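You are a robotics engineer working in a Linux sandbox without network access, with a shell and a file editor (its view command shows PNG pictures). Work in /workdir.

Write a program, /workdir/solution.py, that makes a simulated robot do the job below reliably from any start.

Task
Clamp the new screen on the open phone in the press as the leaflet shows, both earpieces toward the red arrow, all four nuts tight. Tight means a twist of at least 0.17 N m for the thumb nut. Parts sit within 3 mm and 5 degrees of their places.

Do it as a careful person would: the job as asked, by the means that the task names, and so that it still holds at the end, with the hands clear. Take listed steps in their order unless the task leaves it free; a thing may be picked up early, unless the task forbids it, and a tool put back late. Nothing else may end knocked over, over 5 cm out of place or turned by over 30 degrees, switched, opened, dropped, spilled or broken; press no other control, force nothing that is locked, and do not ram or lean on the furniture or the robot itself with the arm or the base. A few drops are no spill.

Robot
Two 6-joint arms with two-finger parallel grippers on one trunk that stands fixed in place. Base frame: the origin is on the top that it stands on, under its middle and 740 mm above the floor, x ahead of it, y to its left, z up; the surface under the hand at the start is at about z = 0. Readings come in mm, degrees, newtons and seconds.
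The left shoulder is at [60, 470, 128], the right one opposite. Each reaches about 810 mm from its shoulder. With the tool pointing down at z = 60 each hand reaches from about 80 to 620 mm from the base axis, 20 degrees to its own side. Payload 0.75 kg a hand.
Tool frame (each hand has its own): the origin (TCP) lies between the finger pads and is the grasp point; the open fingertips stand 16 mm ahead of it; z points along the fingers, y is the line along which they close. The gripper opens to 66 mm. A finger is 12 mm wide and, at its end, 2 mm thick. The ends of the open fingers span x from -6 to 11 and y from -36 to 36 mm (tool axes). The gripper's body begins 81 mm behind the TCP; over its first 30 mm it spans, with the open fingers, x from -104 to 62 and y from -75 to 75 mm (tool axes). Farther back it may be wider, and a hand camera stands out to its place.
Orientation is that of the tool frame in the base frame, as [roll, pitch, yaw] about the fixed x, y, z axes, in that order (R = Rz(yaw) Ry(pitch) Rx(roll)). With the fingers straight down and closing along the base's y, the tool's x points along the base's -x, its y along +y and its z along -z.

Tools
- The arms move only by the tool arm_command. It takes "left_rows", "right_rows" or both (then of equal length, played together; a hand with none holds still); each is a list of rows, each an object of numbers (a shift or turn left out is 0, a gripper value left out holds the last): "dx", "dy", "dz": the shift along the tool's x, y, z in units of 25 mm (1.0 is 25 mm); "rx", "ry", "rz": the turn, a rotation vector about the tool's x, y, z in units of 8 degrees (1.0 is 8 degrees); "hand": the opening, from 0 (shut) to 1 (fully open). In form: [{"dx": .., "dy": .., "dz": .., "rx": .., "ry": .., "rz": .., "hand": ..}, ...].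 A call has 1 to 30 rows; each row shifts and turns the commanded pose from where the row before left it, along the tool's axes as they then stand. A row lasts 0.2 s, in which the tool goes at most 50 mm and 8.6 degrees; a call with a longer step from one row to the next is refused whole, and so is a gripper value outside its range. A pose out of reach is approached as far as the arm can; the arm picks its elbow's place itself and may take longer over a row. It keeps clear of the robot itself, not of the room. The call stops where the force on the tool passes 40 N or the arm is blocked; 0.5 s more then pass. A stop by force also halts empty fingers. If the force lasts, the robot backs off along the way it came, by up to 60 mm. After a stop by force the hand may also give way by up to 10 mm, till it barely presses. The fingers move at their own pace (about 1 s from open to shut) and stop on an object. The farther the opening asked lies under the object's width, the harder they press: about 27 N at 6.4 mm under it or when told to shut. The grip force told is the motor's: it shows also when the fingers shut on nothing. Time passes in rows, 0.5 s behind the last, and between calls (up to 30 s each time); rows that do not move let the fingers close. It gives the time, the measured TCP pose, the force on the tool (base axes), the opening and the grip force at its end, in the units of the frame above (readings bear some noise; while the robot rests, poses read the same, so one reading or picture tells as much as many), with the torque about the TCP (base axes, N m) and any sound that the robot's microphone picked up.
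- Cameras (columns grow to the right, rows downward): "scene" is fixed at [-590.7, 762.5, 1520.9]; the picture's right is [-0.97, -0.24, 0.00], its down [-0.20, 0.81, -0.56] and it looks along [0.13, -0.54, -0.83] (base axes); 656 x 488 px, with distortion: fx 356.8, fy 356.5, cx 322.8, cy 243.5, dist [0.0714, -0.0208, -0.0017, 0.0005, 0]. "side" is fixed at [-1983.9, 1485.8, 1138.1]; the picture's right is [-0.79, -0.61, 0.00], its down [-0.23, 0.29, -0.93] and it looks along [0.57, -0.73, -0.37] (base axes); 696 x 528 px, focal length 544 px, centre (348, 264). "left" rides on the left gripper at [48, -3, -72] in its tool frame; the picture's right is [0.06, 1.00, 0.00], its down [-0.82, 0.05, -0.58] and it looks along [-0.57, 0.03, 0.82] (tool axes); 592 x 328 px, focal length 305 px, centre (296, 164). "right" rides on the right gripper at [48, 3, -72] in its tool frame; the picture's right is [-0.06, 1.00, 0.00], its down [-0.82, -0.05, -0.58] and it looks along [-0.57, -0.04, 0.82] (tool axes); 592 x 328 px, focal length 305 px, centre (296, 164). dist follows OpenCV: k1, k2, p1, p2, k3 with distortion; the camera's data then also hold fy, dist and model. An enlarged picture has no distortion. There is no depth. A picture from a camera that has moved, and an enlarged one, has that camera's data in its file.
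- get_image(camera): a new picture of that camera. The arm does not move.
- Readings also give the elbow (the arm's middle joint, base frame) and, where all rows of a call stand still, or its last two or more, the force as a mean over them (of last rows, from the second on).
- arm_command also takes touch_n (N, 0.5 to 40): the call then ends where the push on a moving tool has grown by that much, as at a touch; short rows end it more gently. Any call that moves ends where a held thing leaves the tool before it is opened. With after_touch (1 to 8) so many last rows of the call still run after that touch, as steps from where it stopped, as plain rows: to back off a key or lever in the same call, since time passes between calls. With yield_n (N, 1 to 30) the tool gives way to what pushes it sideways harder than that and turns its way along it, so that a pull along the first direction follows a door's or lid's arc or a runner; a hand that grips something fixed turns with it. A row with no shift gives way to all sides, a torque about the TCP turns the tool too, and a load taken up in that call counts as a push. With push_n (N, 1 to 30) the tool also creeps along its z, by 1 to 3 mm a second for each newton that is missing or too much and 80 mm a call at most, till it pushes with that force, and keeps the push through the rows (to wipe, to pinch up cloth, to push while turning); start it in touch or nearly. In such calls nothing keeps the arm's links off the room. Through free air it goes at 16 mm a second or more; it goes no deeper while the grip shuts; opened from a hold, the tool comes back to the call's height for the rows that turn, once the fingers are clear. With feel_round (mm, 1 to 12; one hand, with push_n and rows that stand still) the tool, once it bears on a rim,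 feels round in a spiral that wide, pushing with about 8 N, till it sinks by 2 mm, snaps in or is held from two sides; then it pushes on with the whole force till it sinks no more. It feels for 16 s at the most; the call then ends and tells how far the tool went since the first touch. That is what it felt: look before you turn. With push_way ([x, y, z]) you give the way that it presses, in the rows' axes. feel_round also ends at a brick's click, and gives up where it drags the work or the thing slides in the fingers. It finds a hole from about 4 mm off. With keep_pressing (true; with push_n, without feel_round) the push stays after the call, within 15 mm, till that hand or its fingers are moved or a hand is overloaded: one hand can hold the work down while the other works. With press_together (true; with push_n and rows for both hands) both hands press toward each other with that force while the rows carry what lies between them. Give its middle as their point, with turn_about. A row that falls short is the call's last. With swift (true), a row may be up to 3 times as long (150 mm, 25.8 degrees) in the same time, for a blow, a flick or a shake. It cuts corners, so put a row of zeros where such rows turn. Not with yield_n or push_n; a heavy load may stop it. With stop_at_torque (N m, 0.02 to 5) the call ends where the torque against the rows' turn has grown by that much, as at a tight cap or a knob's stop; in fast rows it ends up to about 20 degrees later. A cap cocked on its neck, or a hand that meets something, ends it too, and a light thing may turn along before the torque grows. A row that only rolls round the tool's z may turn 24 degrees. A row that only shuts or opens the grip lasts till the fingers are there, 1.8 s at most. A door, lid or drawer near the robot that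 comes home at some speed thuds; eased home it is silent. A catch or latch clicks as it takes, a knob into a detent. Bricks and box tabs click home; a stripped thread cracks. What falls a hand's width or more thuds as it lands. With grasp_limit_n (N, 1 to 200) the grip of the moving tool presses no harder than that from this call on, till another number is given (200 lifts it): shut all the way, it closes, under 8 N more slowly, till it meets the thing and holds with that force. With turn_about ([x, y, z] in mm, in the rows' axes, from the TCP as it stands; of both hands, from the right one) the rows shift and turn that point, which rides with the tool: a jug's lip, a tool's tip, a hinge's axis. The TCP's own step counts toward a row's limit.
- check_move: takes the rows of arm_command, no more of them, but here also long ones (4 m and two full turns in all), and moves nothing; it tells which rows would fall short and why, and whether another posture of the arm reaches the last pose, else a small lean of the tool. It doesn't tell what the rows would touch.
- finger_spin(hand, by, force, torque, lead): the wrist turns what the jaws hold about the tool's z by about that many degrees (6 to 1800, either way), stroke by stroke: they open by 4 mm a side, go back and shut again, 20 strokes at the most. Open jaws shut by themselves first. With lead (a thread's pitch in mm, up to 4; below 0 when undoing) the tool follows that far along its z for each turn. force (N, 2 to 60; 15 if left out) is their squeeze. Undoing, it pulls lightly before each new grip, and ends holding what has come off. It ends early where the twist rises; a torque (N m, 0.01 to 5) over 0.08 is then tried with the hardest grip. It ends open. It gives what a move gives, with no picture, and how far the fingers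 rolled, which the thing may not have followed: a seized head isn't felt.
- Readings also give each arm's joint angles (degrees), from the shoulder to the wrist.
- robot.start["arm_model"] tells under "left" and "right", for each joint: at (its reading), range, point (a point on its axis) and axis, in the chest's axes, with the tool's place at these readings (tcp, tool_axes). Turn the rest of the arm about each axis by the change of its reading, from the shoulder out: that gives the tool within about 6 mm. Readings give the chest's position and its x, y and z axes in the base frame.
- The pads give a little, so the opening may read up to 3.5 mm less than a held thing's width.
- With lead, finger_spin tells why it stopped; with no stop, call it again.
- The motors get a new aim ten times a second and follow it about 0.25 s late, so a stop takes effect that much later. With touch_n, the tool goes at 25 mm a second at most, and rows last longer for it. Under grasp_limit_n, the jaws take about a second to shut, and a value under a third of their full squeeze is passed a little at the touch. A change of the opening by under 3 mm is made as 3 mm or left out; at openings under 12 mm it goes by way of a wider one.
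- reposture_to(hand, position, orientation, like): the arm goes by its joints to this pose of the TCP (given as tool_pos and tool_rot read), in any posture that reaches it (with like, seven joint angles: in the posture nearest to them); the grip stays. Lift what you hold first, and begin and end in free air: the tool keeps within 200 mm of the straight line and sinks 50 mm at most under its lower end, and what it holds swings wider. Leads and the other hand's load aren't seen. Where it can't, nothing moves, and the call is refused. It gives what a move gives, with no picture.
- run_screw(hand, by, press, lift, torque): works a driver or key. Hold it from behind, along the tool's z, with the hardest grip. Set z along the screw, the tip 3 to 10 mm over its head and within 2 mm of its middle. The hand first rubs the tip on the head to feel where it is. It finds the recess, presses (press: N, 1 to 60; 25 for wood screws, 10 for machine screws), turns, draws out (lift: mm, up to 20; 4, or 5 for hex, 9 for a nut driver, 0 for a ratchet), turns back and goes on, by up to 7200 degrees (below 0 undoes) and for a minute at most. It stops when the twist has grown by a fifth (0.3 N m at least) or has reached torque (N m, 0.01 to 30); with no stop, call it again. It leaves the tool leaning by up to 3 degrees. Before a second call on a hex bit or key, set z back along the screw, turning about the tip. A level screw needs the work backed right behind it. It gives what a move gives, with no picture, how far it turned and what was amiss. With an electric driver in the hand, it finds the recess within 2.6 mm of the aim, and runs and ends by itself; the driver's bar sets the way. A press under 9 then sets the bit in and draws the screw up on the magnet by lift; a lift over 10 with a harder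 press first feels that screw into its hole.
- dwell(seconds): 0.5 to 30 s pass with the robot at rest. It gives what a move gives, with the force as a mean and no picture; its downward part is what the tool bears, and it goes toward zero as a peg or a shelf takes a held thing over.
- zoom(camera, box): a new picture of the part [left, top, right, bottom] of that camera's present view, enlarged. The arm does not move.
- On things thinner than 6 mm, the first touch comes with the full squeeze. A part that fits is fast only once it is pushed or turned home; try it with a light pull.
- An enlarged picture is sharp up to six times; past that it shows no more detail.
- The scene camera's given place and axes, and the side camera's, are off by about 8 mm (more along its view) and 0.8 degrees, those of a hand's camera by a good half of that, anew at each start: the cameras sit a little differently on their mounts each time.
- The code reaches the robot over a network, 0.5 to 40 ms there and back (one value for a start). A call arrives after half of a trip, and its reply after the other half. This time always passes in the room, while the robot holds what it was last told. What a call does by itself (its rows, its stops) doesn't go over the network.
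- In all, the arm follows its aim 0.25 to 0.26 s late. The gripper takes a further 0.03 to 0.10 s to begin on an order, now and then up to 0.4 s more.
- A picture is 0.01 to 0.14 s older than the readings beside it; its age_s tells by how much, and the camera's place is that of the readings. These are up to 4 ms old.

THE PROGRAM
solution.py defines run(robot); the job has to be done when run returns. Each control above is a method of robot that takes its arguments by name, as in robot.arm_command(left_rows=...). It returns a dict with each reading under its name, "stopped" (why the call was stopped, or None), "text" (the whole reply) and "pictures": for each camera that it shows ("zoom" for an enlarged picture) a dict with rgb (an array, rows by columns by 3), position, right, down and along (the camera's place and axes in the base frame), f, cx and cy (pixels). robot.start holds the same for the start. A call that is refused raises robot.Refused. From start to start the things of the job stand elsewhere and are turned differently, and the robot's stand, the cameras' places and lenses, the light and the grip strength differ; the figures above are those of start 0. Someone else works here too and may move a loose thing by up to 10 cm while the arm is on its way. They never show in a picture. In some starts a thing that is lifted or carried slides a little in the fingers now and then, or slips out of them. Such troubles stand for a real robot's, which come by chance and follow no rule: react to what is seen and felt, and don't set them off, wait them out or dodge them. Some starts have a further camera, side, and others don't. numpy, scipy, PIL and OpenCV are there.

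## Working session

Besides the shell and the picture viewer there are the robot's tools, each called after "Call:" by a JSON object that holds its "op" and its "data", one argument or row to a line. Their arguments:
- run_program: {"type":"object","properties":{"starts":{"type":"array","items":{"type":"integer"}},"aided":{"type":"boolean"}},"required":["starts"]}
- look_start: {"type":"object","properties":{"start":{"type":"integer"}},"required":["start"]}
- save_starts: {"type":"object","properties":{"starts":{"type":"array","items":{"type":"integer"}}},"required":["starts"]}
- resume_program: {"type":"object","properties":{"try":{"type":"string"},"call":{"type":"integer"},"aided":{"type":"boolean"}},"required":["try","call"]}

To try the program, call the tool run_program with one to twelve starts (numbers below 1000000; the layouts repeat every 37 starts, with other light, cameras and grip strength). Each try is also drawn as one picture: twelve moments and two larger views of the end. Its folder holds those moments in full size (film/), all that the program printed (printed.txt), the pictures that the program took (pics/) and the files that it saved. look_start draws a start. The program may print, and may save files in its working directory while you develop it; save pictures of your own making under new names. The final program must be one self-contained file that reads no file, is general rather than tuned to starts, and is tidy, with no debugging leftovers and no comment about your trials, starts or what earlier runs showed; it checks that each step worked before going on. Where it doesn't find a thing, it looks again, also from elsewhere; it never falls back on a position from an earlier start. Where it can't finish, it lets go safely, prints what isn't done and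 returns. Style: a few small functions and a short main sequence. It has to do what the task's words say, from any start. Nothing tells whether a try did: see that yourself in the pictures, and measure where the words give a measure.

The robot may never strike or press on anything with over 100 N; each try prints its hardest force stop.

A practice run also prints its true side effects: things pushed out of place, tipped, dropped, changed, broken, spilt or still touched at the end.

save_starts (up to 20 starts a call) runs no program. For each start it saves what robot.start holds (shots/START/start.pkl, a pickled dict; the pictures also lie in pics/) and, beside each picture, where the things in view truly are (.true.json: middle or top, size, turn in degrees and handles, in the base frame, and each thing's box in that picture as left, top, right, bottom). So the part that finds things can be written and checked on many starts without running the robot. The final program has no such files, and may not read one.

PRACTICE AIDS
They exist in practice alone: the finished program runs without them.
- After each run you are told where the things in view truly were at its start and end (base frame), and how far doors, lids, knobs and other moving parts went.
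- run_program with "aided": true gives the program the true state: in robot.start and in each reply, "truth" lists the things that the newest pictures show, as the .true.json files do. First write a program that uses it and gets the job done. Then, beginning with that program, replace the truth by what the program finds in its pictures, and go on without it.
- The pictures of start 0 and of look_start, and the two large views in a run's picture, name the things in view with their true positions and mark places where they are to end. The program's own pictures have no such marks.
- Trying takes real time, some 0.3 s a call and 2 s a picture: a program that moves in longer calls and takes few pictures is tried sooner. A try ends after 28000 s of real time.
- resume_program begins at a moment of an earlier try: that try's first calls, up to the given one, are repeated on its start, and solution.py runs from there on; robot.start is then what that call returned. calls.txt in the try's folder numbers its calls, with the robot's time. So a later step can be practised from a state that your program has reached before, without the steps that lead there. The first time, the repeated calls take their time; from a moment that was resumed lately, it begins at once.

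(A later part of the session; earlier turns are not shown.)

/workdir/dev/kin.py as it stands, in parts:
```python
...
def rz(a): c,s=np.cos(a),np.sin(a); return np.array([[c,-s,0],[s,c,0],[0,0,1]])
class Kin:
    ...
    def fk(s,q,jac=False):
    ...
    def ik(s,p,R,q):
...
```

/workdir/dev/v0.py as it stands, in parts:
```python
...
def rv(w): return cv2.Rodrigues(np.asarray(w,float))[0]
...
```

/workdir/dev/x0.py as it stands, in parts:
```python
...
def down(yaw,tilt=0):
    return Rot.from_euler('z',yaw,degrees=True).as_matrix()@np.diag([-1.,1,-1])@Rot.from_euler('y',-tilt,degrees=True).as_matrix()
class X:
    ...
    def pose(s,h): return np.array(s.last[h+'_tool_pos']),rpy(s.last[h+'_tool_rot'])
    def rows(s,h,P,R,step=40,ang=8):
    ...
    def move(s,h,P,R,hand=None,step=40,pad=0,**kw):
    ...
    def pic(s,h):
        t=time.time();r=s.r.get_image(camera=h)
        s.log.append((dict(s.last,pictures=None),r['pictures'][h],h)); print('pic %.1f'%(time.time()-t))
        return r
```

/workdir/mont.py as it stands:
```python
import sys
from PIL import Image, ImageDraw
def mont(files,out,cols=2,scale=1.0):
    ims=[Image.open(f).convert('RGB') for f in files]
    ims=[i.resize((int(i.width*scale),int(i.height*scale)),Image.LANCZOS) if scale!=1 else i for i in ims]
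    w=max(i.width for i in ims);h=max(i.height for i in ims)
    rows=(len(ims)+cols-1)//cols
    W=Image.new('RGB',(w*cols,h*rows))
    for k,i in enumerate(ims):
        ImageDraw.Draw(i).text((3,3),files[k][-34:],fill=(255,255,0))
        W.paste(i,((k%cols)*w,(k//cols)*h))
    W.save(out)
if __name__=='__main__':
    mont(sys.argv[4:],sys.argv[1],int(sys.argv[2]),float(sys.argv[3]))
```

```bash
cd /workdir; cat > dev/a6.py <<'EOF'
import sys;sys.path.insert(0,'dev')
from a3 import *
from kin import *
g,D=pickle.load(open('dev/press_fit2.pkl','rb'))
SC=100/103.45
for s in (0,4,9,17):
    M,L,P,T=pickle.load(open(f'runs/005_start{s}/log.pkl','rb'))
    c=np.array([t for t in T if t['name']=='new screen'][0]['centre'])*[1,1,0]+[-45,-218,14]
    for h in ('right','left'):
        k=Kin(M[h],np.array([0,0,128.]))
        print(s,h)
        for i,d in enumerate(D):
            if d['s']!=s or d['h']!=h or d['base']!=i or not d['ok'] or s in(9,17):continue
            v=d['v'];r=d['r'];q=np.array(r[h+'_joint angles'])[k.idx]
            p=np.array(r[h+'_tool_pos']);R=Rot.from_euler('xyz',r[h+'_tool_rot'],degrees=True).as_matrix()
            Rc=R.T@v.R;tc=R.T@(v.t-p)
            Rt=d['R']@Rc.T;pt=d['t']*SC+c-Rt@tc
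            a=np.arctan2(p[1]-k.pt[0,1],p[0]-60);Z=rz(a).T
            print(q.round(0),'dp',Z@(pt-p),'dR',Z@Rot.from_matrix(Rt@R.T).as_rotvec(degrees=True),'tc',tc,Rot.from_matrix(Rc).as_rotvec(degrees=True))
EOF
python dev/a6.py
```

```text
0 right
[ 64.   8.  96.  -0.  74. -28.] dp [-2.44  2.02  3.08] dR [ 3.01 -0.61  0.54] tc [ 47.69   2.97 -71.67] [-26.84 -28.63  90.26]
[ 57.  10.  85.  -1.  86. -63.] dp [-0.33  3.28  2.75] dR [ 3.66 -0.8   1.07] tc [ 47.5    2.54 -71.78] [-26.82 -28.59  90.27]
[ 66.   0.  98.  -0.  84. -11.] dp [-4.25  3.25  2.69] dR [ 2.93 -0.72  0.92] tc [ 47.52   3.07 -71.97] [-26.9  -28.63  90.25]
[ 59.  13.  86.  -0.  81. -68.] dp [-0.06  3.24  2.19] dR [ 3.79 -0.85  0.76] tc [ 47.19   2.57 -72.07] [-26.83 -28.53  90.28]
[ 65.   6. 100.  -0.  75. -23.] dp [-3.21  2.68  2.9 ] dR [ 3.03 -0.78  0.28] tc [ 47.47   2.57 -71.78] [-26.87 -28.59  90.2 ]
[ 63.   5.  98.  -0.  79. -36.] dp [-2.07  2.99  2.6 ] dR [ 3.25 -0.89  0.59] tc [ 47.39   2.37 -71.78] [-26.83 -28.58  90.2 ]
[78. 10. 88. -1. 82. 66.] dp [-8.81  7.73  2.81] dR [2.63 0.13 1.01] tc [ 47.52   2.97 -71.81] [-26.9  -28.55  90.31]
[68.  4. 94. -1. 83.  1.] dp [-5.29  3.52  2.61] dR [ 2.87 -0.64  0.91] tc [ 47.44   2.7  -71.88] [-26.88 -28.58  90.27]
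[ 65.   9.  95.  -0.  76. -16.] dp [-4.23  2.32  3.42] dR [ 2.86 -0.76  0.47] tc [ 47.46   2.77 -71.47] [-26.94 -28.59  90.27]
[71.  6. 93. -0. 83. 18.] dp [-6.91  3.63  2.22] dR [ 2.74 -0.53  1.05] tc [ 47.32   3.08 -72.07] [-26.9  -28.6   90.29]
0 left
[ 82.  43.  33.  -1. 105.  78.] dp [-7.02 -3.46 -5.76] dR [-2.29  0.84  0.63] tc [ 48.12  -2.08 -72.33] [-28.13 -26.46  83.74]
[ 69.  37.  60.  -1.  85. -61.] dp [-4.11 -0.37 -5.43] dR [-1.39  0.47  1.35] tc [ 47.7   -4.08 -71.69] [-28.01 -26.4   83.77]
[76. 24. 68. -1. 89. 14.] dp [-7.11 -1.61 -5.52] dR [-1.67  0.92  1.14] tc [ 48.62  -3.28 -71.51] [-28.07 -26.41  83.67]
[73. 31. 64. -1. 85. 18.] dp [-7.71 -1.91 -5.25] dR [-1.64  0.89  1.18] tc [ 48.18  -2.77 -71.57] [-28.07 -26.44  83.7 ]
[75. 30. 68. -1. 82. 27.] dp [-7.12 -1.54 -5.47] dR [-1.88  0.83  1.39] tc [ 48.64  -2.89 -71.89] [-28.08 -26.36  83.68]
[74. 26. 64. -1. 93. 13.] dp [-6.98 -1.44 -6.13] dR [-1.8   0.86  1.1 ] tc [ 48.46  -2.95 -71.76] [-28.05 -26.38  83.72]
[ 64.  33.  57.  -1.  91. -77.] dp [-4.57 -0.51 -6.05] dR [-1.59  0.35  1.24] tc [ 47.51  -3.66 -71.86] [-28.06 -26.44  83.76]
[73. 25. 67. -1. 90. -2.] dp [-6.44 -1.43 -5.72] dR [-1.54  0.81  1.09] tc [ 48.45  -3.05 -71.8 ] [-28.08 -26.34  83.7 ]
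[ 65.  23.  67.  -1.  91. -38.] dp [-5.53 -0.67 -6.83] dR [-1.55  0.49  1.15] tc [ 48.3   -3.57 -72.24] [-27.99 -26.43  83.72]
[ 62.  31.  51.  -1.  98. -76.] dp [-4.51 -0.47 -6.46] dR [-1.55  0.21  0.96] tc [ 47.54  -3.82 -71.84] [-28.03 -26.44  83.79]
[ 62.  39.  38.  -1. 104. -85.] dp [-4.52 -0.27 -6.47] dR [-1.63  0.12  0.74] tc [ 47.5   -3.7  -71.72] [-27.96 -26.43  83.68]
4 right
[ 63.  31.  61.  -0.  87. -28.] dp [-8.71 -2.21  3.73] dR [ 0.83  2.19 -2.2 ] tc [ 47.42   2.69 -71.56] [-26.96 -28.63  90.2 ]
[ 58.  36.  43.  -0. 101. -62.] dp [-7.72 -4.07  3.44] dR [ 0.93  1.98 -1.89] tc [ 47.48   2.72 -71.72] [-26.93 -28.55  90.18]
[ 66.  23.  67.  -0.  92. -12.] dp [-7.9  -1.35  3.53] dR [ 0.86  2.31 -2.  ] tc [ 47.1    2.73 -71.79] [-26.93 -28.53  90.19]
[ 63.  36.  59.  -0.  86. -64.] dp [-8.71 -4.42  3.6 ] dR [ 0.94  1.86 -2.36] tc [ 47.36   2.78 -71.85] [-26.89 -28.57  90.16]
[ 60.  40.  42.  -0.  98. -68.] dp [-7.85 -4.66  3.44] dR [ 0.93  1.97 -1.9 ] tc [ 47.51   2.62 -71.94] [-26.94 -28.62  90.18]
[73. 42. 45. -0. 93. 78.] dp [-4.09 -0.67  3.36] dR [ 1.16  2.55 -1.99] tc [ 47.41   3.39 -71.57] [-26.89 -28.46  90.22]
[ 64.  28.  68.  -0.  85. -24.] dp [-8.46 -1.65  3.52] dR [ 0.82  2.18 -2.34] tc [ 47.38   2.69 -71.85] [-26.98 -28.53  90.18]
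[ 63.  27.  66.  -0.  88. -36.] dp [-8.45 -2.41  3.41] dR [ 0.87  2.11 -2.27] tc [ 47.5    2.71 -71.76] [-26.93 -28.6   90.2 ]
[75. 35. 48. -0. 97. 63.] dp [-4.93 -0.58  3.24] dR [ 1.16  2.46 -1.85] tc [ 47.47   2.88 -71.71] [-26.86 -28.47  90.24]
[67. 27. 62. -1. 93. -0.] dp [-7.71 -0.47  3.15] dR [ 0.8   2.24 -2.2 ] tc [ 47.58   2.72 -71.97] [-27.03 -28.53  90.15]
[ 64.  31.  61.  -0.  88. -17.] dp [-8.64 -1.13  4.44] dR [ 0.77  2.23 -2.28] tc [ 47.5    2.71 -71.56] [-26.98 -28.53  90.15]
[69. 29. 58. -1. 94. 17.] dp [-7.57 -0.44  2.88] dR [ 0.99  2.24 -1.98] tc [ 47.35   2.66 -71.87] [-27.04 -28.5   90.17]
4 left
[73. 18. 74. -0. 88. 70.] dp [-10.11  13.02  -2.07] dR [-0.16  3.83  1.25] tc [ 48.17  -2.9  -71.76] [-28.19 -26.37  83.61]
[ 58.  20.  84.  -0.  76. -72.] dp [-8.99  2.76 -2.25] dR [0.91 3.69 1.08] tc [ 47.2   -3.5  -71.94] [-28.02 -26.41  83.55]
[65.  8. 91. -0. 82.  3.] dp [-5.84  8.45 -2.29] dR [0.35 4.19 1.07] tc [ 48.09  -3.38 -71.75] [-28.07 -26.39  83.65]
[62. 16. 88. -0. 77.  7.] dp [-5.79  7.87 -1.77] dR [0.39 4.14 0.96] tc [ 48.06  -3.35 -71.76] [-28.04 -26.41  83.58]
[65. 10. 90. -0. 81. 27.] dp [-5.59  9.66 -4.  ] dR [0.75 4.13 1.19] tc [ 48.73  -3.51 -72.13] [-28.08 -26.28  83.59]
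[64. 14. 91. -0. 74. 17.] dp [-5.57  9.01 -2.1 ] dR [0.22 4.17 1.03] tc [ 48.24  -3.34 -71.79] [-28.1  -26.32  83.61]
[62. 10. 86. -0. 86.  2.] dp [-5.58  8.38 -3.2 ] dR [0.37 4.11 1.19] tc [ 47.81  -3.56 -72.05] [-28.04 -26.39  83.65]
[ 53.  19.  78.  -0.  82. -88.] dp [-9.8   2.38 -1.93] dR [1.11 3.48 1.17] tc [ 46.99  -3.43 -71.82] [-27.98 -26.5   83.61]
[ 62.  10.  88.  -0.  84. -13.] dp [-5.74  7.05 -2.34] dR [0.52 4.15 1.01] tc [ 47.7   -3.97 -71.7 ] [-28.04 -26.38  83.57]
[ 53.  10.  86.   0.  86. -51.] dp [-7.12  3.6  -3.72] dR [0.76 3.78 1.21] tc [ 47.42  -3.79 -71.9 ] [-28.03 -26.38  83.6 ]
[ 50.  18.  72.   0.  90. -88.] dp [-9.86  2.06 -2.01] dR [1.18 3.54 1.22] tc [ 47.05  -3.69 -71.79] [-28.01 -26.45  83.63]
[ 50.  22.  64.   0.  93. -97.] dp [-11.06   2.27  -2.56] dR [1.11 3.35 1.31] tc [ 46.66  -3.24 -72.01] [-28.   -26.51  83.6 ]
9 right
9 left
17 right
17 left
```

```bash
cd /workdir; cat > dev/a7.py <<'EOF'
import sys;sys.path.insert(0,'dev')
from a3 import *
from kin import *
g,D=pickle.load(open('dev/press_fit2.pkl','rb'))
SC=100/103.45
def grav(k,q):
    p,R,J,A,P=k.fk(q,True)
    pts=[(P[1]+P[3]*0+P[2])/2,P[3]*.6+P[2]*.4,P[4],P[4]*.6+p*.4];ms=[.8,.5,.4,.7];first=[1,2,3,5]
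    return np.array([sum(m*np.cross(x-P[j],[0,0,-9.81])@A[j]/1000 for x,m,f in zip(pts,ms,first) if f>=j) for j in range(6)])
for mode in (0,1,2):
  print('mode',mode)
  for s in (0,4,9,17):
    M,L,P,T=pickle.load(open(f'runs/005_start{s}/log.pkl','rb'))
    c=np.array([t for t in T if t['name']=='new screen'][0]['centre'])*[1,1,0]+[-45,-218,14]
    O=[];K={h:Kin(M[h],np.array([0,0,128.])) for h in M}
    sg={};prev={h:K[h].q0 for h in K}
    for h,cm,r in L:
        q=np.array(r[h+'_joint angles'])[K[h].idx];sg[r['clock']]=np.sign(q-prev[h]);prev[h]=q
    for i,d in enumerate(D):
        if d['s']!=s or d['base']!=i or not d['ok']:continue
        h=d['h'];q=np.array(d['r'][h+'_joint angles'])[K[h].idx]
        O.append((h,q,K[h].fk(q),grav(K[h],q),sg[d['r']['clock']],d))
    def f(x,show=False):
        r=[]
        for h,q,(p,R),G,S,d in O:
            y=x[4:28] if h=='left' else x[28:]
            p2,R2=K[h].fk(q+y[:6]+G*y[12:18]*(mode>0)+S*y[18:24]*(mode>1));v=d['v'];dR=R2@R.T
            Rc=dR@v.R@rv(np.radians(y[9:12]));tc=p2+dR@(v.t-p)+R2@y[6:9]
            Z=rz(np.radians(x[3]));Rm=Z@d['R'];tm=Z@d['t']*SC+c+x[:3]
            look=v.R[:,2]*170
            r.append(np.r_[tc+Rc[:,2]*170-tm-Rm[:,2]*170,Rot.from_matrix(Rc@Rm.T).as_rotvec(degrees=True)*2])
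        r=np.array(r)
        if show:return r
        pri=np.r_[[2]*6,[3]*3,[.5]*3,[.3]*6,[.2]*6]
        return np.r_[r.ravel()/.3,x[4:28]/pri,x[28:]/pri]
    z=least_squares(f,np.zeros(52),loss='soft_l1');r=f(z.x,True)
    print(s,'press',c+z.x[:3],z.x[3].round(2),'rms',np.sqrt((r**2).mean(0)),'med',np.median(abs(r),0))
    if mode>0:
        for y in(z.x[4:28],z.x[28:]):print('   off',y[:6],'cam',y[6:12],'g',y[12:18],'b',y[18:24])
EOF
python dev/a7.py
```

```text
mode 0
0 press [220.24 -55.28  17.32] -0.08 rms [0.23 0.21 0.42 0.16 0.13 0.16] med [0.16 0.14 0.29 0.08 0.1  0.12]
4 press [256.79  45.33  17.51] 0.34 rms [0.23 0.16 0.54 0.19 0.23 0.17] med [0.16 0.12 0.2  0.09 0.13 0.16]
9 press [214.28  -6.75  22.3 ] 0.09 rms [0.37 0.26 0.61 0.17 0.18 0.16] med [0.2  0.15 0.45 0.13 0.08 0.14]
17 press [211.32  42.4   22.83] -0.99 rms [0.39 0.17 0.47 0.18 0.18 0.15] med [0.1  0.1  0.42 0.16 0.08 0.12]
mode 1
0 press [218.98 -55.76  17.97] -0.14 rms [0.23 0.21 0.39 0.17 0.13 0.16] med [0.16 0.14 0.29 0.11 0.09 0.13]
   off [-1.01 -0.02  0.08  1.92  0.54 -0.05] cam [0.84 2.06 2.08 0.31 0.27 0.15] g [ 0.   -0.   -0.03 -0.    0.01 -0.  ] b [ 0.  0. -0. -0.  0.  0.]
   off [-1.35 -1.07  0.05  3.39  0.16 -2.55] cam [ 2.8  -4.9  -4.22 -0.57 -0.39 -0.31] g [ 0.    0.08  0.1  -0.    0.    0.  ] b [0. 0. 0. 0. 0. 0.]
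4 press [257.88  45.3   15.72] 0.33 rms [0.24 0.17 0.51 0.2  0.23 0.17] med [0.16 0.1  0.2  0.1  0.12 0.16]
   off [-0.21  0.22 -0.93 -0.41  3.74  1.25] cam [-6.04 -0.62  1.69  0.61  0.06 -0.01] g [ 0.   -0.05  0.22  0.    0.02 -0.  ] b [-0. -0. -0.  0. -0. -0.]
   off [-0.34  0.03  0.41  1.2   1.87  1.43] cam [ 2.43  2.32 -5.88  0.09 -0.28 -0.14] g [-0.   -0.03  0.02  0.    0.02 -0.  ] b [0. 0. 0. 0. 0. 0.]
9 press [216.6   -6.97  20.45] 0.13 rms [0.39 0.23 0.57 0.18 0.18 0.16] med [0.2  0.13 0.35 0.09 0.1  0.14]
   off [ 0.4   1.33 -1.11 -1.69  1.3   1.18] cam [-1.14  3.94  0.3  -0.35  0.11 -0.07] g [-0.   -0.13  0.16 -0.    0.02  0.  ] b [-0. -0.  0. -0. -0. -0.]
   off [ 1.    0.76  0.61 -2.64 -0.61  0.8 ] cam [-12.59   0.28  -1.16   0.44  -0.66  -0.28] g [ 0.   -0.05 -0.02 -0.    0.01  0.  ] b [0. 0. 0. 0. 0. 0.]
17 press [214.24  42.91  21.51] -0.84 rms [0.38 0.14 0.41 0.2  0.18 0.15] med [0.11 0.07 0.23 0.16 0.07 0.1 ]
   off [ 1.39  0.9   0.04 -2.84 -0.24 -1.12] cam [-2.4  -0.    1.09  0.22  0.25  0.27] g [ 0.   -0.06  0.05 -0.    0.02  0.  ] b [-0. -0.  0. -0.  0.  0.]
   off [ 1.97  2.53 -1.39 -7.22  3.09  1.42] cam [-3.92  2.13 -1.35  0.16 -0.32 -0.18] g [ 0.   -0.1  -0.12  0.   -0.02  0.  ] b [0. 0. 0. 0. 0. 0.]
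mode 2
0 press [217.55 -55.39  19.26] -0.04 rms [0.18 0.19 0.33 0.18 0.12 0.12] med [0.11 0.1  0.15 0.11 0.1  0.08]
   off [-0.89 -0.25  0.39  1.93  0.61  0.12] cam [0.87 1.7  1.99 0.32 0.29 0.13] g [ 0.    0.   -0.08 -0.    0.01 -0.  ] b [ 0.   -0.01 -0.05 -0.03 -0.02 -0.05]
   off [-1.15 -1.17  0.09  3.39  0.22 -2.46] cam [ 2.96 -4.77 -5.26 -0.58 -0.39 -0.32] g [ 0.    0.09  0.09 -0.    0.02 -0.  ] b [-0.01 -0.02 -0.04  0.01 -0.03 -0.04]
4 press [258.07  45.38  15.95] 0.28 rms [0.21 0.15 0.33 0.22 0.24 0.11] med [0.13 0.08 0.14 0.11 0.11 0.09]
   off [-0.25 -0.81 -0.19 -0.4   3.94  1.15] cam [-5.81 -0.64  2.47  0.61  0.08  0.  ] g [ 0.    0.12 -0.04 -0.    0.02 -0.  ] b [-0.04 -0.11 -0.02 -0.01 -0.03 -0.08]
   off [-0.35 -0.49  0.24  1.21  1.96  1.45] cam [ 2.5   2.35 -5.87  0.08 -0.28 -0.13] g [ 0.    0.05  0.03  0.    0.03 -0.  ] b [-0.01 -0.05 -0.01  0.01 -0.02 -0.07]
9 press [217.34  -6.61  20.09] 0.1 rms [0.36 0.23 0.53 0.18 0.16 0.11] med [0.15 0.15 0.31 0.12 0.09 0.08]
   off [ 0.3   1.31 -0.98 -1.7   1.29  1.05] cam [-0.96  4.1   0.65 -0.34  0.11 -0.07] g [ 0.   -0.13  0.13 -0.    0.01 -0.  ] b [-0.02 -0.01 -0.02  0.01 -0.02 -0.06]
   off [ 0.96  0.35  0.27 -2.67 -0.55  0.76] cam [-12.51   0.12  -0.97   0.41  -0.64  -0.27] g [-0.    0.03  0.03 -0.    0.02  0.  ] b [-0.02 -0.05 -0.01  0.04 -0.01 -0.1 ]
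17 press [213.64  43.42  22.13] -1.01 rms [0.36 0.13 0.28 0.2  0.18 0.09] med [0.14 0.08 0.13 0.19 0.07 0.06]
   off [ 1.44  0.28  0.51 -2.84 -0.06 -1.26] cam [-2.19  0.12  1.71  0.22  0.24  0.26] g [-0.    0.02 -0.08 -0.    0.01  0.  ] b [-0.01 -0.05 -0.01  0.   -0.04 -0.06]
   off [ 2.04  2.38 -1.62 -7.25  3.29  1.66] cam [-3.88  2.51 -1.48  0.16 -0.28 -0.16] g [-0.   -0.07 -0.12  0.   -0.01 -0.  ] b [ 0.   -0.04 -0.03  0.   -0.02 -0.05]
```

```bash
cd /workdir; cat dev/x0.py dev/kin.py > solution.py; cat >> solution.py <<'EOF'
import builtins
OUT=open('out.txt','w')
def print(*a): builtins.print(*a,file=OUT,flush=True)
def run(robot):
    x=X(robot); h='right'
    K=Kin(robot.start['arm_model'][h],np.array([0,0,128.]))
    P=np.array([300,-120,150.]);R=down(60)
    r=robot.reposture_to(hand=h,position=list(P),orientation=list(Rot.from_matrix(R).as_euler('xyz',degrees=True)))
    print(r['text']);x.last=r;x.cmd[h]=(P,R)
    q0=K.ik(P,R,np.array(r[h+'_joint angles'])[K.idx]);print(q0)
    L=[]
    def go(d,n=1,tag=''):
        p,R=K.fk(q0+d);rows=x.rows(h,p,R)
        if n>1: rows=[{k:v/n for k,v in rows[0].items()}]*n if len(rows)==1 else rows
        x.last=robot.arm_command(right_rows=rows);x.cmd[h]=(p,R)
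        rep(d,tag)
    def rep(d,tag=''):
        q=np.array(x.last[h+'_joint angles'])[K.idx]
        print(tag,'cmd',np.round(d*np.ones(6),2)[1],'q',(q-q0).round(2),'e',(q0+d-q).round(2),'p',x.last[h+'_tool_pos'],'F',x.last[h+'_contact_force'],x.last[h+'_ft_torque'],x.last['stopped'] or '')
    S=np.array([1,1,-1,1,1,1.])
    go(-3*S);go(0*S)
    for t in (2,5):
        x.last=robot.dwell(seconds=t);rep(0*S,'dwell')
    for i in range(1,11):go(i*.04*S)
    for i in range(1,16):go((.4-i*.2)*S)
    for t in (2,5):
        x.last=robot.dwell(seconds=t);rep(-2.6*S,'dwell')
    for i in range(1,6):go((-2.6-i*.04)*S)
    go(0*S,1,'fast');go(-3*S,1,'fast');go(0*S,6,'slow');go(-3*S,6,'slow');go(-4*S,1,'fast');go(-4.5*S,1,'fast')
EOF
```

```text
(no output)
```

Call:
{"op": "run_program", "data": {
  "starts": [0],
  "aided": true
}}

```text
start 0: the program ran to its end; ended at 47 s after 43 calls; force stops 0; side effects: none; picture: runs/006_start0/film.png
truly, at the start (base frame, mm): press bed middle [273.0, 272.0, 18.0], turned 0.0 degrees; open phone middle [180.0, 164.0, 18.0], turned -90.0 degrees; new screen middle [258.0, 164.0, 15.0], turned -90.0 degrees; press pad middle [336.0, 164.0, 18.0], turned -90.0 degrees; pressure plate middle [246.0, -491.0, 4.0], turned 142.0 degrees; guide pin middle [348.0, -224.0, 26.0], turned 90.0 degrees; guide pin middle [348.0, -262.0, 26.0], turned 90.0 degrees; guide pin middle [348.0, -300.0, 26.0], turned 90.0 degrees; guide pin middle [348.0, -338.0, 26.0], turned 90.0 degrees; clamp bar middle [95.0, -113.0, 5.0], turned -93.0 degrees; clamp bar middle [195.0, -362.0, 5.0], turned -63.0 degrees; thumb nut middle [339.0, -104.0, 7.0], turned 98.0 degrees; thumb nut middle [297.0, -463.0, 12.0], turned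 -33.0 degrees; thumb nut middle [413.0, -319.0, 7.0], turned -62.0 degrees; thumb nut middle [393.0, -412.0, 7.0], turned 10.0 degrees; leaflet middle [487.0, -56.0, 133.0], turned -90.0 degrees
truly, at the end (base frame, mm): press bed middle [273.0, 272.0, 18.0], turned 0.0 degrees; open phone middle [180.0, 164.0, 18.0], turned -90.0 degrees; new screen middle [258.0, 164.0, 15.0], turned -90.0 degrees; press pad middle [336.0, 164.0, 18.0], turned -90.0 degrees; pressure plate middle [246.0, -491.0, 4.0], turned 142.0 degrees; clamp bar middle [95.0, -113.0, 5.0], turned -93.0 degrees; clamp bar middle [195.0, -362.0, 5.0], turned -63.0 degrees; thumb nut middle [339.0, -104.0, 7.0], turned 98.0 degrees; leaflet middle [487.0, -56.0, 133.0], turned -90.0 degrees
```

```bash
cd /workdir; cat runs/006_start0/out.txt | grep -v '^left'
```

```text
clock: 1.3
right_tool_pos: [299.0, -123.6, 146.1]
right_tool_rot: [179.9, -1.1, -120.5]
right_contact_force: [-6.7, -9.0, -0.5]
right_ft_torque: [-0.27, 0.25, -0.04]
right_opening: 65.9
right_finger_force: 0.0
right_joint angles: [55.4, 14.0, 0.0, 87.2, 0.0, 79.8, -4.1]
right_elbow: [134.0, -363.0, 405.0]
chest position: [-0.1, -0.1, 128.1]
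chest axes: [[1.0, 0.0, 0.0], [0.0, 1.0, 0.0], [0.0, 0.0, 1.0]]
[55.57 13.83 86.81 -0.01 79.41 -4.48]
 cmd -3.0 q [-2.87 -0.73  2.79 -2.59 -2.61 -2.92] e [-0.13 -2.27  0.21 -0.41 -0.39 -0.08] p [322.2, -140.9, 141.1] F [12.0, 16.2, 3.3] [-0.19, 0.3, -0.06] 
 cmd 0.0 q [-0.17  0.17  0.89 -0.29 -0.21 -0.22] e [ 0.17 -0.17 -0.89  0.29  0.21  0.22] p [300.2, -123.9, 144.4] F [-9.7, -15.2, -5.6] [0.24, -0.29, 0.08] 
dwell cmd 0.0 q [-0.17  0.17  0.69 -0.19 -0.11 -0.12] e [ 0.17 -0.17 -0.69  0.19  0.11  0.12] p [299.6, -123.2, 144.9] F [-8.0, -12.1, -4.0] [0.26, -0.25, 0.08] 
dwell cmd 0.0 q [-0.07  0.27  0.49 -0.19 -0.11 -0.12] e [ 0.07 -0.27 -0.49  0.19  0.11  0.12] p [300.1, -122.6, 145.2] F [-4.7, -7.9, -2.4] [0.19, -0.18, 0.08] 
 cmd 0.04 q [-0.07  0.27  0.49 -0.19 -0.01 -0.12] e [ 0.11 -0.23 -0.53  0.23  0.05  0.16] p [300.1, -122.6, 145.2] F [-4.7, -8.2, -0.7] [0.15, -0.19, 0.02] 
 cmd 0.08 q [ 0.03  0.37  0.49 -0.19 -0.01  0.08] e [ 0.05 -0.29 -0.57  0.27  0.09 -0.  ] p [299.5, -122.0, 145.1] F [-4.2, -6.9, -0.1] [0.02, -0.08, 0.03] 
 cmd 0.12 q [ 0.03  0.37  0.49 -0.19 -0.01  0.08] e [ 0.09 -0.25 -0.61  0.31  0.13  0.04] p [299.5, -121.9, 145.1] F [-4.1, -6.9, -1.2] [0.04, -0.11, 0.03] 
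 cmd 0.16 q [ 0.13  0.37  0.49 -0.19 -0.01  0.18] e [ 0.03 -0.21 -0.65  0.35  0.17 -0.02] p [298.6, -121.3, 145.1] F [-4.3, -6.3, 0.1] [0.03, -0.08, 0.06] 
 cmd 0.2 q [ 0.13  0.37  0.49 -0.19 -0.01  0.18] e [ 0.07 -0.17 -0.69  0.39  0.21  0.02] p [298.5, -121.2, 145.0] F [-4.2, -6.3, -0.5] [0.01, -0.07, 0.07] 
 cmd 0.24 q [0.13 0.67 0.39 0.01 0.19 0.18] e [ 0.11 -0.43 -0.63  0.23  0.05  0.06] p [297.5, -121.1, 143.5] F [-9.3, -15.7, -6.0] [0.24, -0.3, 0.0] 
 cmd 0.28 q [0.13 0.67 0.29 0.01 0.29 0.18] e [ 0.15 -0.39 -0.57  0.27 -0.01  0.1 ] p [297.5, -121.0, 143.6] F [-9.4, -14.3, -4.3] [0.3, -0.31, 0.03] 
 cmd 0.32 q [0.13 0.67 0.29 0.01 0.29 0.18] e [ 0.19 -0.35 -0.61  0.31  0.03  0.14] p [297.6, -120.9, 143.6] F [-5.7, -10.7, -1.7] [0.1, -0.15, 0.04] 
 cmd 0.36 q [0.23 0.77 0.19 0.01 0.29 0.18] e [ 0.13 -0.41 -0.55  0.35  0.07  0.18] p [297.1, -120.2, 143.2] F [-9.2, -14.9, -3.9] [0.19, -0.24, 0.04] 
 cmd 0.4 q [0.33 0.77 0.19 0.01 0.29 0.18] e [ 0.07 -0.37 -0.59  0.39  0.11  0.22] p [297.1, -120.1, 143.3] F [-6.5, -11.5, -4.3] [0.26, -0.28, 0.07] 
 cmd 0.2 q [0.33 0.77 0.19 0.01 0.39 0.18] e [-0.13 -0.57 -0.39  0.19 -0.19  0.02] p [297.1, -120.1, 143.4] F [-9.0, -12.3, -5.0] [0.31, -0.31, 0.03] 
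 cmd 0.0 q [ 0.13  0.77  0.19  0.01 -0.01  0.08] e [-0.13 -0.77 -0.19 -0.01  0.01 -0.08] p [298.9, -119.7, 143.5] F [2.9, 5.8, 4.4] [-0.32, 0.21, -0.04] 
 cmd -0.2 q [-0.07  0.77  0.19 -0.19 -0.01  0.08] e [-0.13 -0.97  0.01 -0.01 -0.19 -0.28] p [300.4, -121.0, 143.6] F [0.8, 3.9, 2.0] [-0.07, 0.16, -0.06] 
 cmd -0.4 q [-0.37  0.77  0.19 -0.19 -0.01 -0.22] e [-0.03 -1.17  0.21 -0.21 -0.39 -0.18] p [302.2, -122.5, 143.2] F [2.1, 2.5, 3.4] [-0.14, 0.2, -0.03] 
 cmd -0.6 q [-0.47  0.77  0.49 -0.69 -0.31 -0.32] e [-0.13 -1.37  0.11  0.09 -0.29 -0.28] p [304.1, -124.0, 142.1] F [6.7, 11.6, 5.4] [-0.29, 0.25, -0.05] 
 cmd -0.8 q [-0.67  0.77  0.79 -0.79 -0.61 -0.62] e [-0.13 -1.57  0.01 -0.01 -0.19 -0.18] p [305.6, -125.6, 140.4] F [8.3, 13.1, 4.4] [-0.27, 0.26, -0.04] 
 cmd -1.0 q [-0.87  0.77  0.89 -0.89 -0.81 -0.72] e [-0.13 -1.77  0.11 -0.11 -0.19 -0.28] p [307.2, -126.3, 139.8] F [8.0, 12.4, 3.6] [-0.29, 0.29, -0.05] 
 cmd -1.2 q [-1.17  0.67  0.89 -0.89 -0.81 -0.92] e [-0.03 -1.87  0.31 -0.31 -0.39 -0.28] p [308.6, -127.5, 139.8] F [6.4, 10.3, 2.1] [-0.09, 0.16, -0.1] 
 cmd -1.4 q [-1.17  0.67  1.29 -1.39 -1.11 -1.32] e [-0.23 -2.07  0.11 -0.01 -0.29 -0.08] p [309.9, -129.4, 137.9] F [9.7, 16.9, 2.9] [-0.29, 0.33, -0.07] 
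 cmd -1.6 q [-1.47  0.67  1.59 -1.49 -1.51 -1.52] e [-0.13 -2.27  0.01 -0.11 -0.09 -0.08] p [311.6, -130.7, 137.0] F [11.3, 17.8, 2.7] [-0.27, 0.31, -0.07] 
 cmd -1.8 q [-1.67  0.57  1.69 -1.49 -1.51 -1.72] e [-0.13 -2.37  0.11 -0.31 -0.29 -0.08] p [313.0, -132.2, 137.1] F [9.8, 14.6, 0.4] [-0.05, 0.14, -0.08] 
 cmd -2.0 q [-1.97  0.17  1.99 -1.89 -2.01 -1.82] e [-0.03 -2.17  0.01 -0.11  0.01 -0.18] p [315.5, -133.9, 138.4] F [10.8, 16.6, 2.5] [-0.3, 0.28, -0.08] 
 cmd -2.2 q [-2.17  0.07  2.19 -1.89 -2.11 -2.02] e [-0.03 -2.27  0.01 -0.31 -0.09 -0.18] p [316.5, -135.2, 138.3] F [7.9, 11.9, -0.5] [0.01, 0.09, -0.06] 
 cmd -2.4 q [-2.27 -0.13  2.29 -2.29 -2.21 -2.12] e [-0.13 -2.27  0.11 -0.11 -0.19 -0.28] p [318.3, -137.1, 139.1] F [10.2, 16.6, 2.5] [-0.26, 0.19, -0.05] 
 cmd -2.6 q [-2.67 -0.23  2.49 -2.29 -2.31 -2.42] e [ 0.07 -2.37  0.11 -0.31 -0.29 -0.18] p [320.1, -138.6, 139.4] F [8.0, 12.4, -1.1] [-0.04, 0.02, -0.06] 
dwell cmd -2.6 q [-2.67 -0.33  2.49 -2.29 -2.31 -2.42] e [ 0.07 -2.27  0.11 -0.31 -0.29 -0.18] p [320.1, -138.9, 139.7] F [7.2, 9.3, -1.2] [0.0, -0.01, -0.05] 
dwell cmd -2.6 q [-2.67 -0.53  2.59 -2.69 -2.31 -2.52] e [ 0.07 -2.07  0.01  0.09 -0.29 -0.08] p [321.0, -140.0, 140.7] F [6.7, 7.9, -1.4] [0.05, 0.08, -0.04] 
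 cmd -2.64 q [-2.67 -0.53  2.59 -2.69 -2.31 -2.52] e [ 0.03 -2.11  0.05  0.05 -0.33 -0.12] p [320.9, -140.1, 140.8] F [7.2, 7.7, -1.9] [0.08, 0.04, -0.02] 
 cmd -2.68 q [-2.67 -0.53  2.59 -2.69 -2.41 -2.62] e [-0.01 -2.15  0.09  0.01 -0.27 -0.06] p [321.1, -139.8, 140.8] F [10.8, 13.9, 2.9] [-0.26, 0.27, -0.05] 
 cmd -2.72 q [-2.67 -0.53  2.69 -2.69 -2.61 -2.62] e [-0.05 -2.19  0.03 -0.03 -0.11 -0.1 ] p [321.3, -139.6, 140.6] F [10.6, 15.0, 2.8] [-0.26, 0.29, -0.03] 
 cmd -2.76 q [-2.67 -0.63  2.69 -2.69 -2.61 -2.62] e [-0.09 -2.13  0.07 -0.07 -0.15 -0.14] p [321.2, -139.7, 140.6] F [11.4, 14.2, 2.8] [-0.22, 0.28, -0.01] 
 cmd -2.8 q [-2.67 -0.63  2.79 -2.69 -2.61 -2.62] e [-0.13 -2.17  0.01 -0.11 -0.19 -0.18] p [321.3, -139.9, 140.6] F [9.1, 13.9, 0.3] [-0.08, 0.14, 0.0] 
fast cmd 0.0 q [-0.17  0.27  0.69 -0.29 -0.11 -0.22] e [ 0.17 -0.27 -0.69  0.29  0.11  0.22] p [300.5, -123.4, 144.6] F [-9.4, -14.2, -5.4] [0.22, -0.29, 0.07] 
fast cmd -3.0 q [-2.77 -0.53  2.49 -2.69 -2.51 -2.82] e [-0.23 -2.47  0.51 -0.31 -0.49 -0.18] p [322.3, -139.7, 141.2] F [11.9, 16.2, 2.7] [-0.23, 0.33, -0.09] 
slow cmd 0.0 q [ 0.03  0.17  0.69 -0.39 -0.11 -0.12] e [-0.03 -0.17 -0.69  0.39  0.11  0.12] p [299.4, -122.7, 145.3] F [-9.0, -16.2, -6.3] [0.25, -0.33, 0.04] 
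slow cmd -3.0 q [-2.87 -0.93  2.89 -2.89 -2.71 -2.82] e [-0.13 -2.07  0.11 -0.11 -0.29 -0.18] p [322.3, -141.6, 142.5] F [10.8, 16.8, 2.9] [-0.27, 0.28, -0.1] 
fast cmd -4.0 q [-3.77 -1.83  3.69 -3.79 -3.41 -4.02] e [-0.23 -2.17  0.31 -0.21 -0.59  0.02] p [329.2, -148.8, 145.0] F [11.4, 16.5, 3.0] [-0.25, 0.29, -0.08] 
fast cmd -4.5 q [-4.37 -2.23  4.09 -4.29 -3.91 -4.42] e [-0.13 -2.27  0.41 -0.21 -0.59 -0.08] p [333.9, -152.7, 146.0] F [11.0, 15.4, 3.0] [-0.27, 0.31, -0.05] 
```

```bash
cd /workdir; cat dev/x0.py dev/kin.py > solution.py; cat >> solution.py <<'EOF'
import builtins,cv2
OUT=open('out.txt','w')
def print(*a): builtins.print(*a,file=OUT,flush=True)
def run(robot):
    x=X(robot); sc=robot.start['pictures']['scene']
    def zoom(P,w):
        R=np.array([sc['right'],sc['down'],sc['along']])
        uv=cv2.projectPoints(np.array([P],float),cv2.Rodrigues(R)[0],-R@sc['position'],np.array([[sc['f'],0,sc['cx']],[0,sc['fy'],sc['cy']],[0,0,1]]),np.array(sc['dist']))[0].ravel()
        b=[uv[0]-w,uv[1]-w*.744,uv[0]+w,uv[1]+w*.744]
        return robot.zoom(camera='scene',box=[int(v) for v in b])
    x.move('right',[250,-400,250],down(0))
    x.move('left',[200,300,250],down(0))
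    zoom([215,-55,45],55); zoom([348,-280,25],55); zoom([258,230,15],130)
    d=sc['position']-[230,200,0]; a=np.degrees(np.arctan2(d[1],d[0]))
    for yaw,t,hand in ((a-90,0,1),(a-180,0,1),(a-180,0,0.15)):
        x.move('left',[230,200,230],down(yaw,t),hand=hand,pad=4)
        p,R=x.pose('left');print(p,R)
        zoom(p+[0,0,50],150);zoom(p+[0,0,20],70)
        x.pic('left')
EOF
```

```text
(no output)
```

Call:
{"op": "run_program", "data": {
  "starts": [6],
  "aided": true
}}

```text
start 6: the program crashed; ended at 4 s after 5 calls; force stops 0; side effects: none; picture: runs/007_start6/film.png
truly, at the start (base frame, mm): press bed middle [258.0, 274.0, 18.0], turned 0.0 degrees; open phone middle [180.0, 164.0, 18.0], turned -90.0 degrees; new screen middle [258.0, 164.0, 15.0], turned -90.0 degrees; press pad middle [336.0, 164.0, 18.0], turned -90.0 degrees; pressure plate middle [185.0, -240.0, 4.0], turned 118.0 degrees; guide pin middle [348.0, -224.0, 26.0], turned 90.0 degrees; guide pin middle [348.0, -262.0, 26.0], turned 90.0 degrees; guide pin middle [348.0, -300.0, 26.0], turned 90.0 degrees; guide pin middle [348.0, -338.0, 26.0], turned 90.0 degrees; clamp bar middle [333.0, -37.0, 5.0], turned -42.0 degrees; clamp bar middle [182.0, -368.0, 5.0], turned 103.0 degrees; thumb nut middle [327.0, -440.0, 7.0], turned 105.0 degrees; thumb nut middle [98.0, -189.0, 7.0], turned -138.0 degrees; thumb nut middle [278.0, -399.0, 7.0], turned 71.0 degrees; thumb nut middle [363.0, -45.0, 7.0], turned -170.0 degrees; leaflet middle [487.0, -56.0, 133.0], turned -90.0 degrees
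truly, at the end (base frame, mm): press bed middle [258.0, 274.0, 18.0], turned 0.0 degrees; open phone middle [180.0, 164.0, 18.0], turned -90.0 degrees; new screen middle [258.0, 164.0, 15.0], turned -90.0 degrees; press pad middle [336.0, 164.0, 18.0], turned -90.0 degrees; pressure plate middle [185.0, -240.0, 4.0], turned 118.0 degrees; guide pin middle [348.0, -224.0, 26.0], turned 90.0 degrees; guide pin middle [348.0, -262.0, 26.0], turned 90.0 degrees; guide pin middle [348.0, -300.0, 26.0], turned 90.0 degrees; guide pin middle [348.0, -338.0, 26.0], turned 90.0 degrees; clamp bar middle [333.0, -37.0, 5.0], turned -42.0 degrees; clamp bar middle [182.0, -368.0, 5.0], turned 103.0 degrees; thumb nut middle [327.0, -440.0, 7.0], turned 105.0 degrees; thumb nut middle [98.0, -189.0, 7.0], turned -138.0 degrees; thumb nut middle [278.0, -399.0, 7.0], turned 71.0 degrees; thumb nut middle [363.0, -45.0, 7.0], turned -170.0 degrees; leaflet middle [487.0, -56.0, 133.0], turned -90.0 degrees
Traceback (most recent call last):
  File "solution.py", line 79, in run
    zoom([215,-55,45],55); zoom([348,-280,25],55); zoom([258,230,15],130)
                                                   ~~~~^^^^^^^^^^^^^^^^^^
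  File "solution.py", line 76, in zoom
    return robot.zoom(camera='scene',box=[int(v) for v in b])
           ~~~~~~~~~~^^^^^^^^^^^^^^^^^^^^^^^^^^^^^^^^^^^^^^^^
Refused: 494 is not a number from 0 to 488
```

```bash
cd /workdir; python mont.py pics/m.png 3 1 $(ls runs/007_start6/pics/*_zoom.png); ls runs/007_start6/pics/*png
```

```text
runs/007_start6/pics/000_left.png
runs/007_start6/pics/000_right.png
runs/007_start6/pics/000_scene.png
runs/007_start6/pics/000_side.png
runs/007_start6/pics/003_zoom.png
runs/007_start6/pics/004_zoom.png
```

View /workdir/pics/m.png

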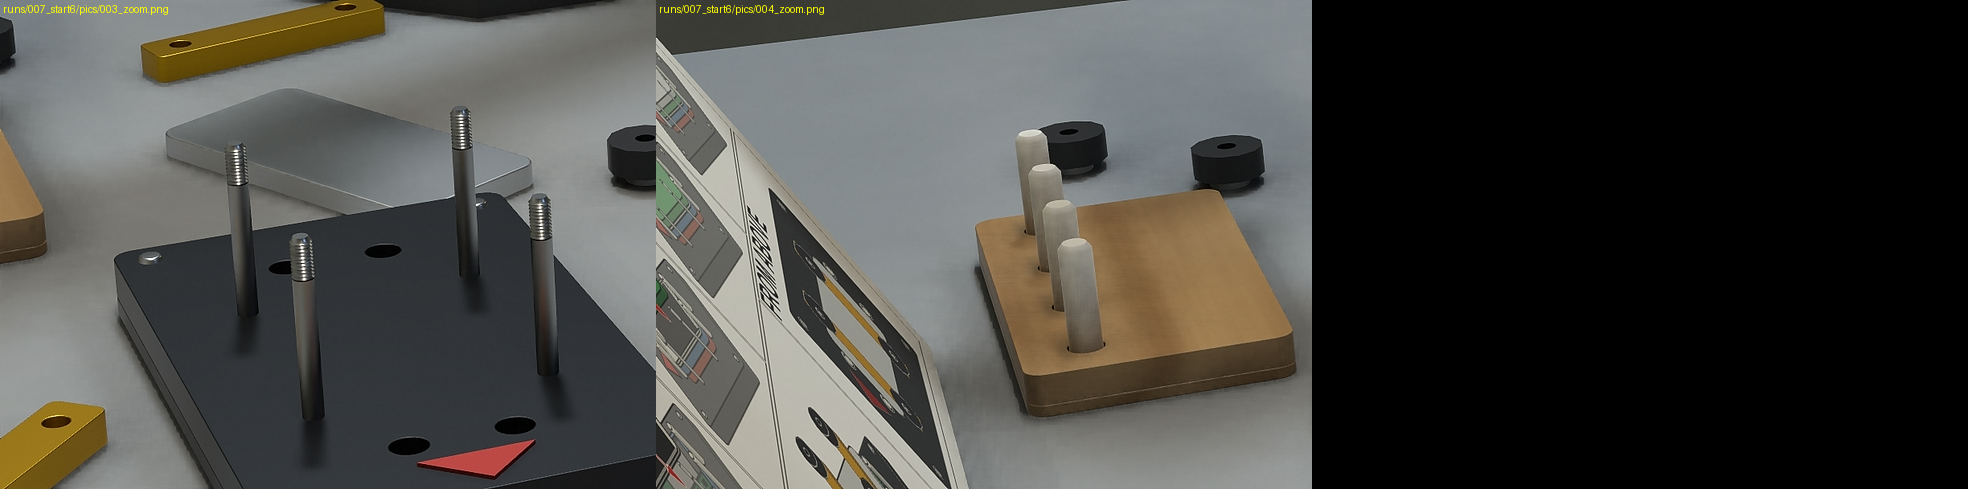

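```bash
cd /workdir; python - <<'EOF'
s=open('solution.py').read()
s=s.replace("b=[uv[0]-w,","uv=np.clip(uv,[w+1,w*.744+1],[655-w,487-w*.744]);b=[uv[0]-w,")
s=s.replace("zoom([215,-55,45],55); zoom([348,-280,25],55); zoom([258,230,15],130)","zoom([363,-45,8],20);zoom([258,230,15],130);zoom([248,-17,60],14)")
open('solution.py','w').write(s)
EOF
```

```text
(no output)
```

Call:
{"op": "run_program", "data": {
  "starts": [6],
  "aided": true
}}

```text
start 6: the program ran to its end; ended at 12 s after 17 calls; force stops 0; side effects: none; picture: runs/008_start6/film.png
truly, at the start (base frame, mm): press bed middle [258.0, 274.0, 18.0], turned 0.0 degrees; open phone middle [180.0, 164.0, 18.0], turned -90.0 degrees; new screen middle [258.0, 164.0, 15.0], turned -90.0 degrees; press pad middle [336.0, 164.0, 18.0], turned -90.0 degrees; pressure plate middle [185.0, -240.0, 4.0], turned 118.0 degrees; guide pin middle [348.0, -224.0, 26.0], turned 90.0 degrees; guide pin middle [348.0, -262.0, 26.0], turned 90.0 degrees; guide pin middle [348.0, -300.0, 26.0], turned 90.0 degrees; guide pin middle [348.0, -338.0, 26.0], turned 90.0 degrees; clamp bar middle [333.0, -37.0, 5.0], turned -42.0 degrees; clamp bar middle [182.0, -368.0, 5.0], turned 103.0 degrees; thumb nut middle [327.0, -440.0, 7.0], turned 105.0 degrees; thumb nut middle [98.0, -189.0, 7.0], turned -138.0 degrees; thumb nut middle [278.0, -399.0, 7.0], turned 71.0 degrees; thumb nut middle [363.0, -45.0, 7.0], turned -170.0 degrees; leaflet middle [487.0, -56.0, 133.0], turned -90.0 degrees
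truly, at the end (base frame, mm): press bed middle [258.0, 274.0, 18.0], turned 0.0 degrees; open phone middle [180.0, 164.0, 18.0], turned -90.0 degrees; new screen middle [258.0, 164.0, 15.0], turned -90.0 degrees; press pad middle [336.0, 164.0, 18.0], turned -90.0 degrees; pressure plate middle [185.0, -240.0, 4.0], turned 118.0 degrees; guide pin middle [348.0, -224.0, 26.0], turned 90.0 degrees; guide pin middle [348.0, -262.0, 26.0], turned 90.0 degrees; guide pin middle [348.0, -300.0, 26.0], turned 90.0 degrees; guide pin middle [348.0, -338.0, 26.0], turned 90.0 degrees; clamp bar middle [333.0, -37.0, 5.0], turned -42.0 degrees; clamp bar middle [182.0, -368.0, 5.0], turned 103.0 degrees; thumb nut middle [327.0, -440.0, 7.0], turned 105.0 degrees; thumb nut middle [98.0, -189.0, 7.0], turned -138.0 degrees; thumb nut middle [278.0, -399.0, 7.0], turned 71.0 degrees; thumb nut middle [363.0, -45.0, 7.0], turned -170.0 degrees; leaflet middle [487.0, -56.0, 133.0], turned -90.0 degrees
```

```bash
cd /workdir; python mont.py pics/m.png 3 1 $(ls runs/008_start6/pics/*_zoom.png); ls runs/008_start6/pics/*png; cat runs/008_start6/out.txt
```

```text
runs/008_start6/pics/000_left.png
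runs/008_start6/pics/000_right.png
runs/008_start6/pics/000_scene.png
runs/008_start6/pics/000_side.png
runs/008_start6/pics/003_zoom.png
runs/008_start6/pics/004_zoom.png
runs/008_start6/pics/005_zoom.png
runs/008_start6/pics/008_zoom.png
runs/008_start6/pics/009_zoom.png
runs/008_start6/pics/010_left.png
runs/008_start6/pics/012_zoom.png
runs/008_start6/pics/013_zoom.png
runs/008_start6/pics/014_left.png
runs/008_start6/pics/017_zoom.png
runs/008_start6/pics/018_zoom.png
runs/008_start6/pics/019_left.png
right cmd [ 250 -400  250] err [1.5 2.2 0.2] rot [0.5 0.2 0.3] F [9.9, 4.0, 6.5] stop None t 1.8 real 1.5 []
left cmd [200 300 250] err [ 0.6 -1.4 -0.6] rot [-0.3  0.2  0. ] F [5.2, -7.9, 7.2] stop None t 3.7 real 1.6 []
left cmd [230 200 230] err [-3.7  3.2  1.7] rot [-0.37 -0.2   0.44] F [-5.6, 10.6, -6.6] stop None t 5.8 real 1.6 []
[226.3 203.2 231.7] [[-0.96  0.29  0.  ]
 [ 0.29  0.96 -0.01]
 [-0.01 -0.01 -1.  ]]
pic 0.7
left cmd [230 200 230] err [-2.2  2.1  2. ] rot [-0.57 -0.14 -0.16] F [-6.8, 8.1, -6.4] stop None t 9.7 real 2.6 []
[227.8 202.1 232. ] [[ 0.3   0.96  0.  ]
 [ 0.96 -0.3  -0.01]
 [-0.01  0.01 -1.  ]]
pic 0.9
left cmd [230 200 230] err [-1.9  1.9  2.3] rot [-0.57 -0.14 -0.16] F [-5.2, 7.3, -5.8] stop None t 11.9 real 1.5 []
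[228.1 201.9 232.3] [[ 0.3   0.96  0.  ]
 [ 0.96 -0.3  -0.01]
 [-0.01  0.01 -1.  ]]
pic 0.7
```

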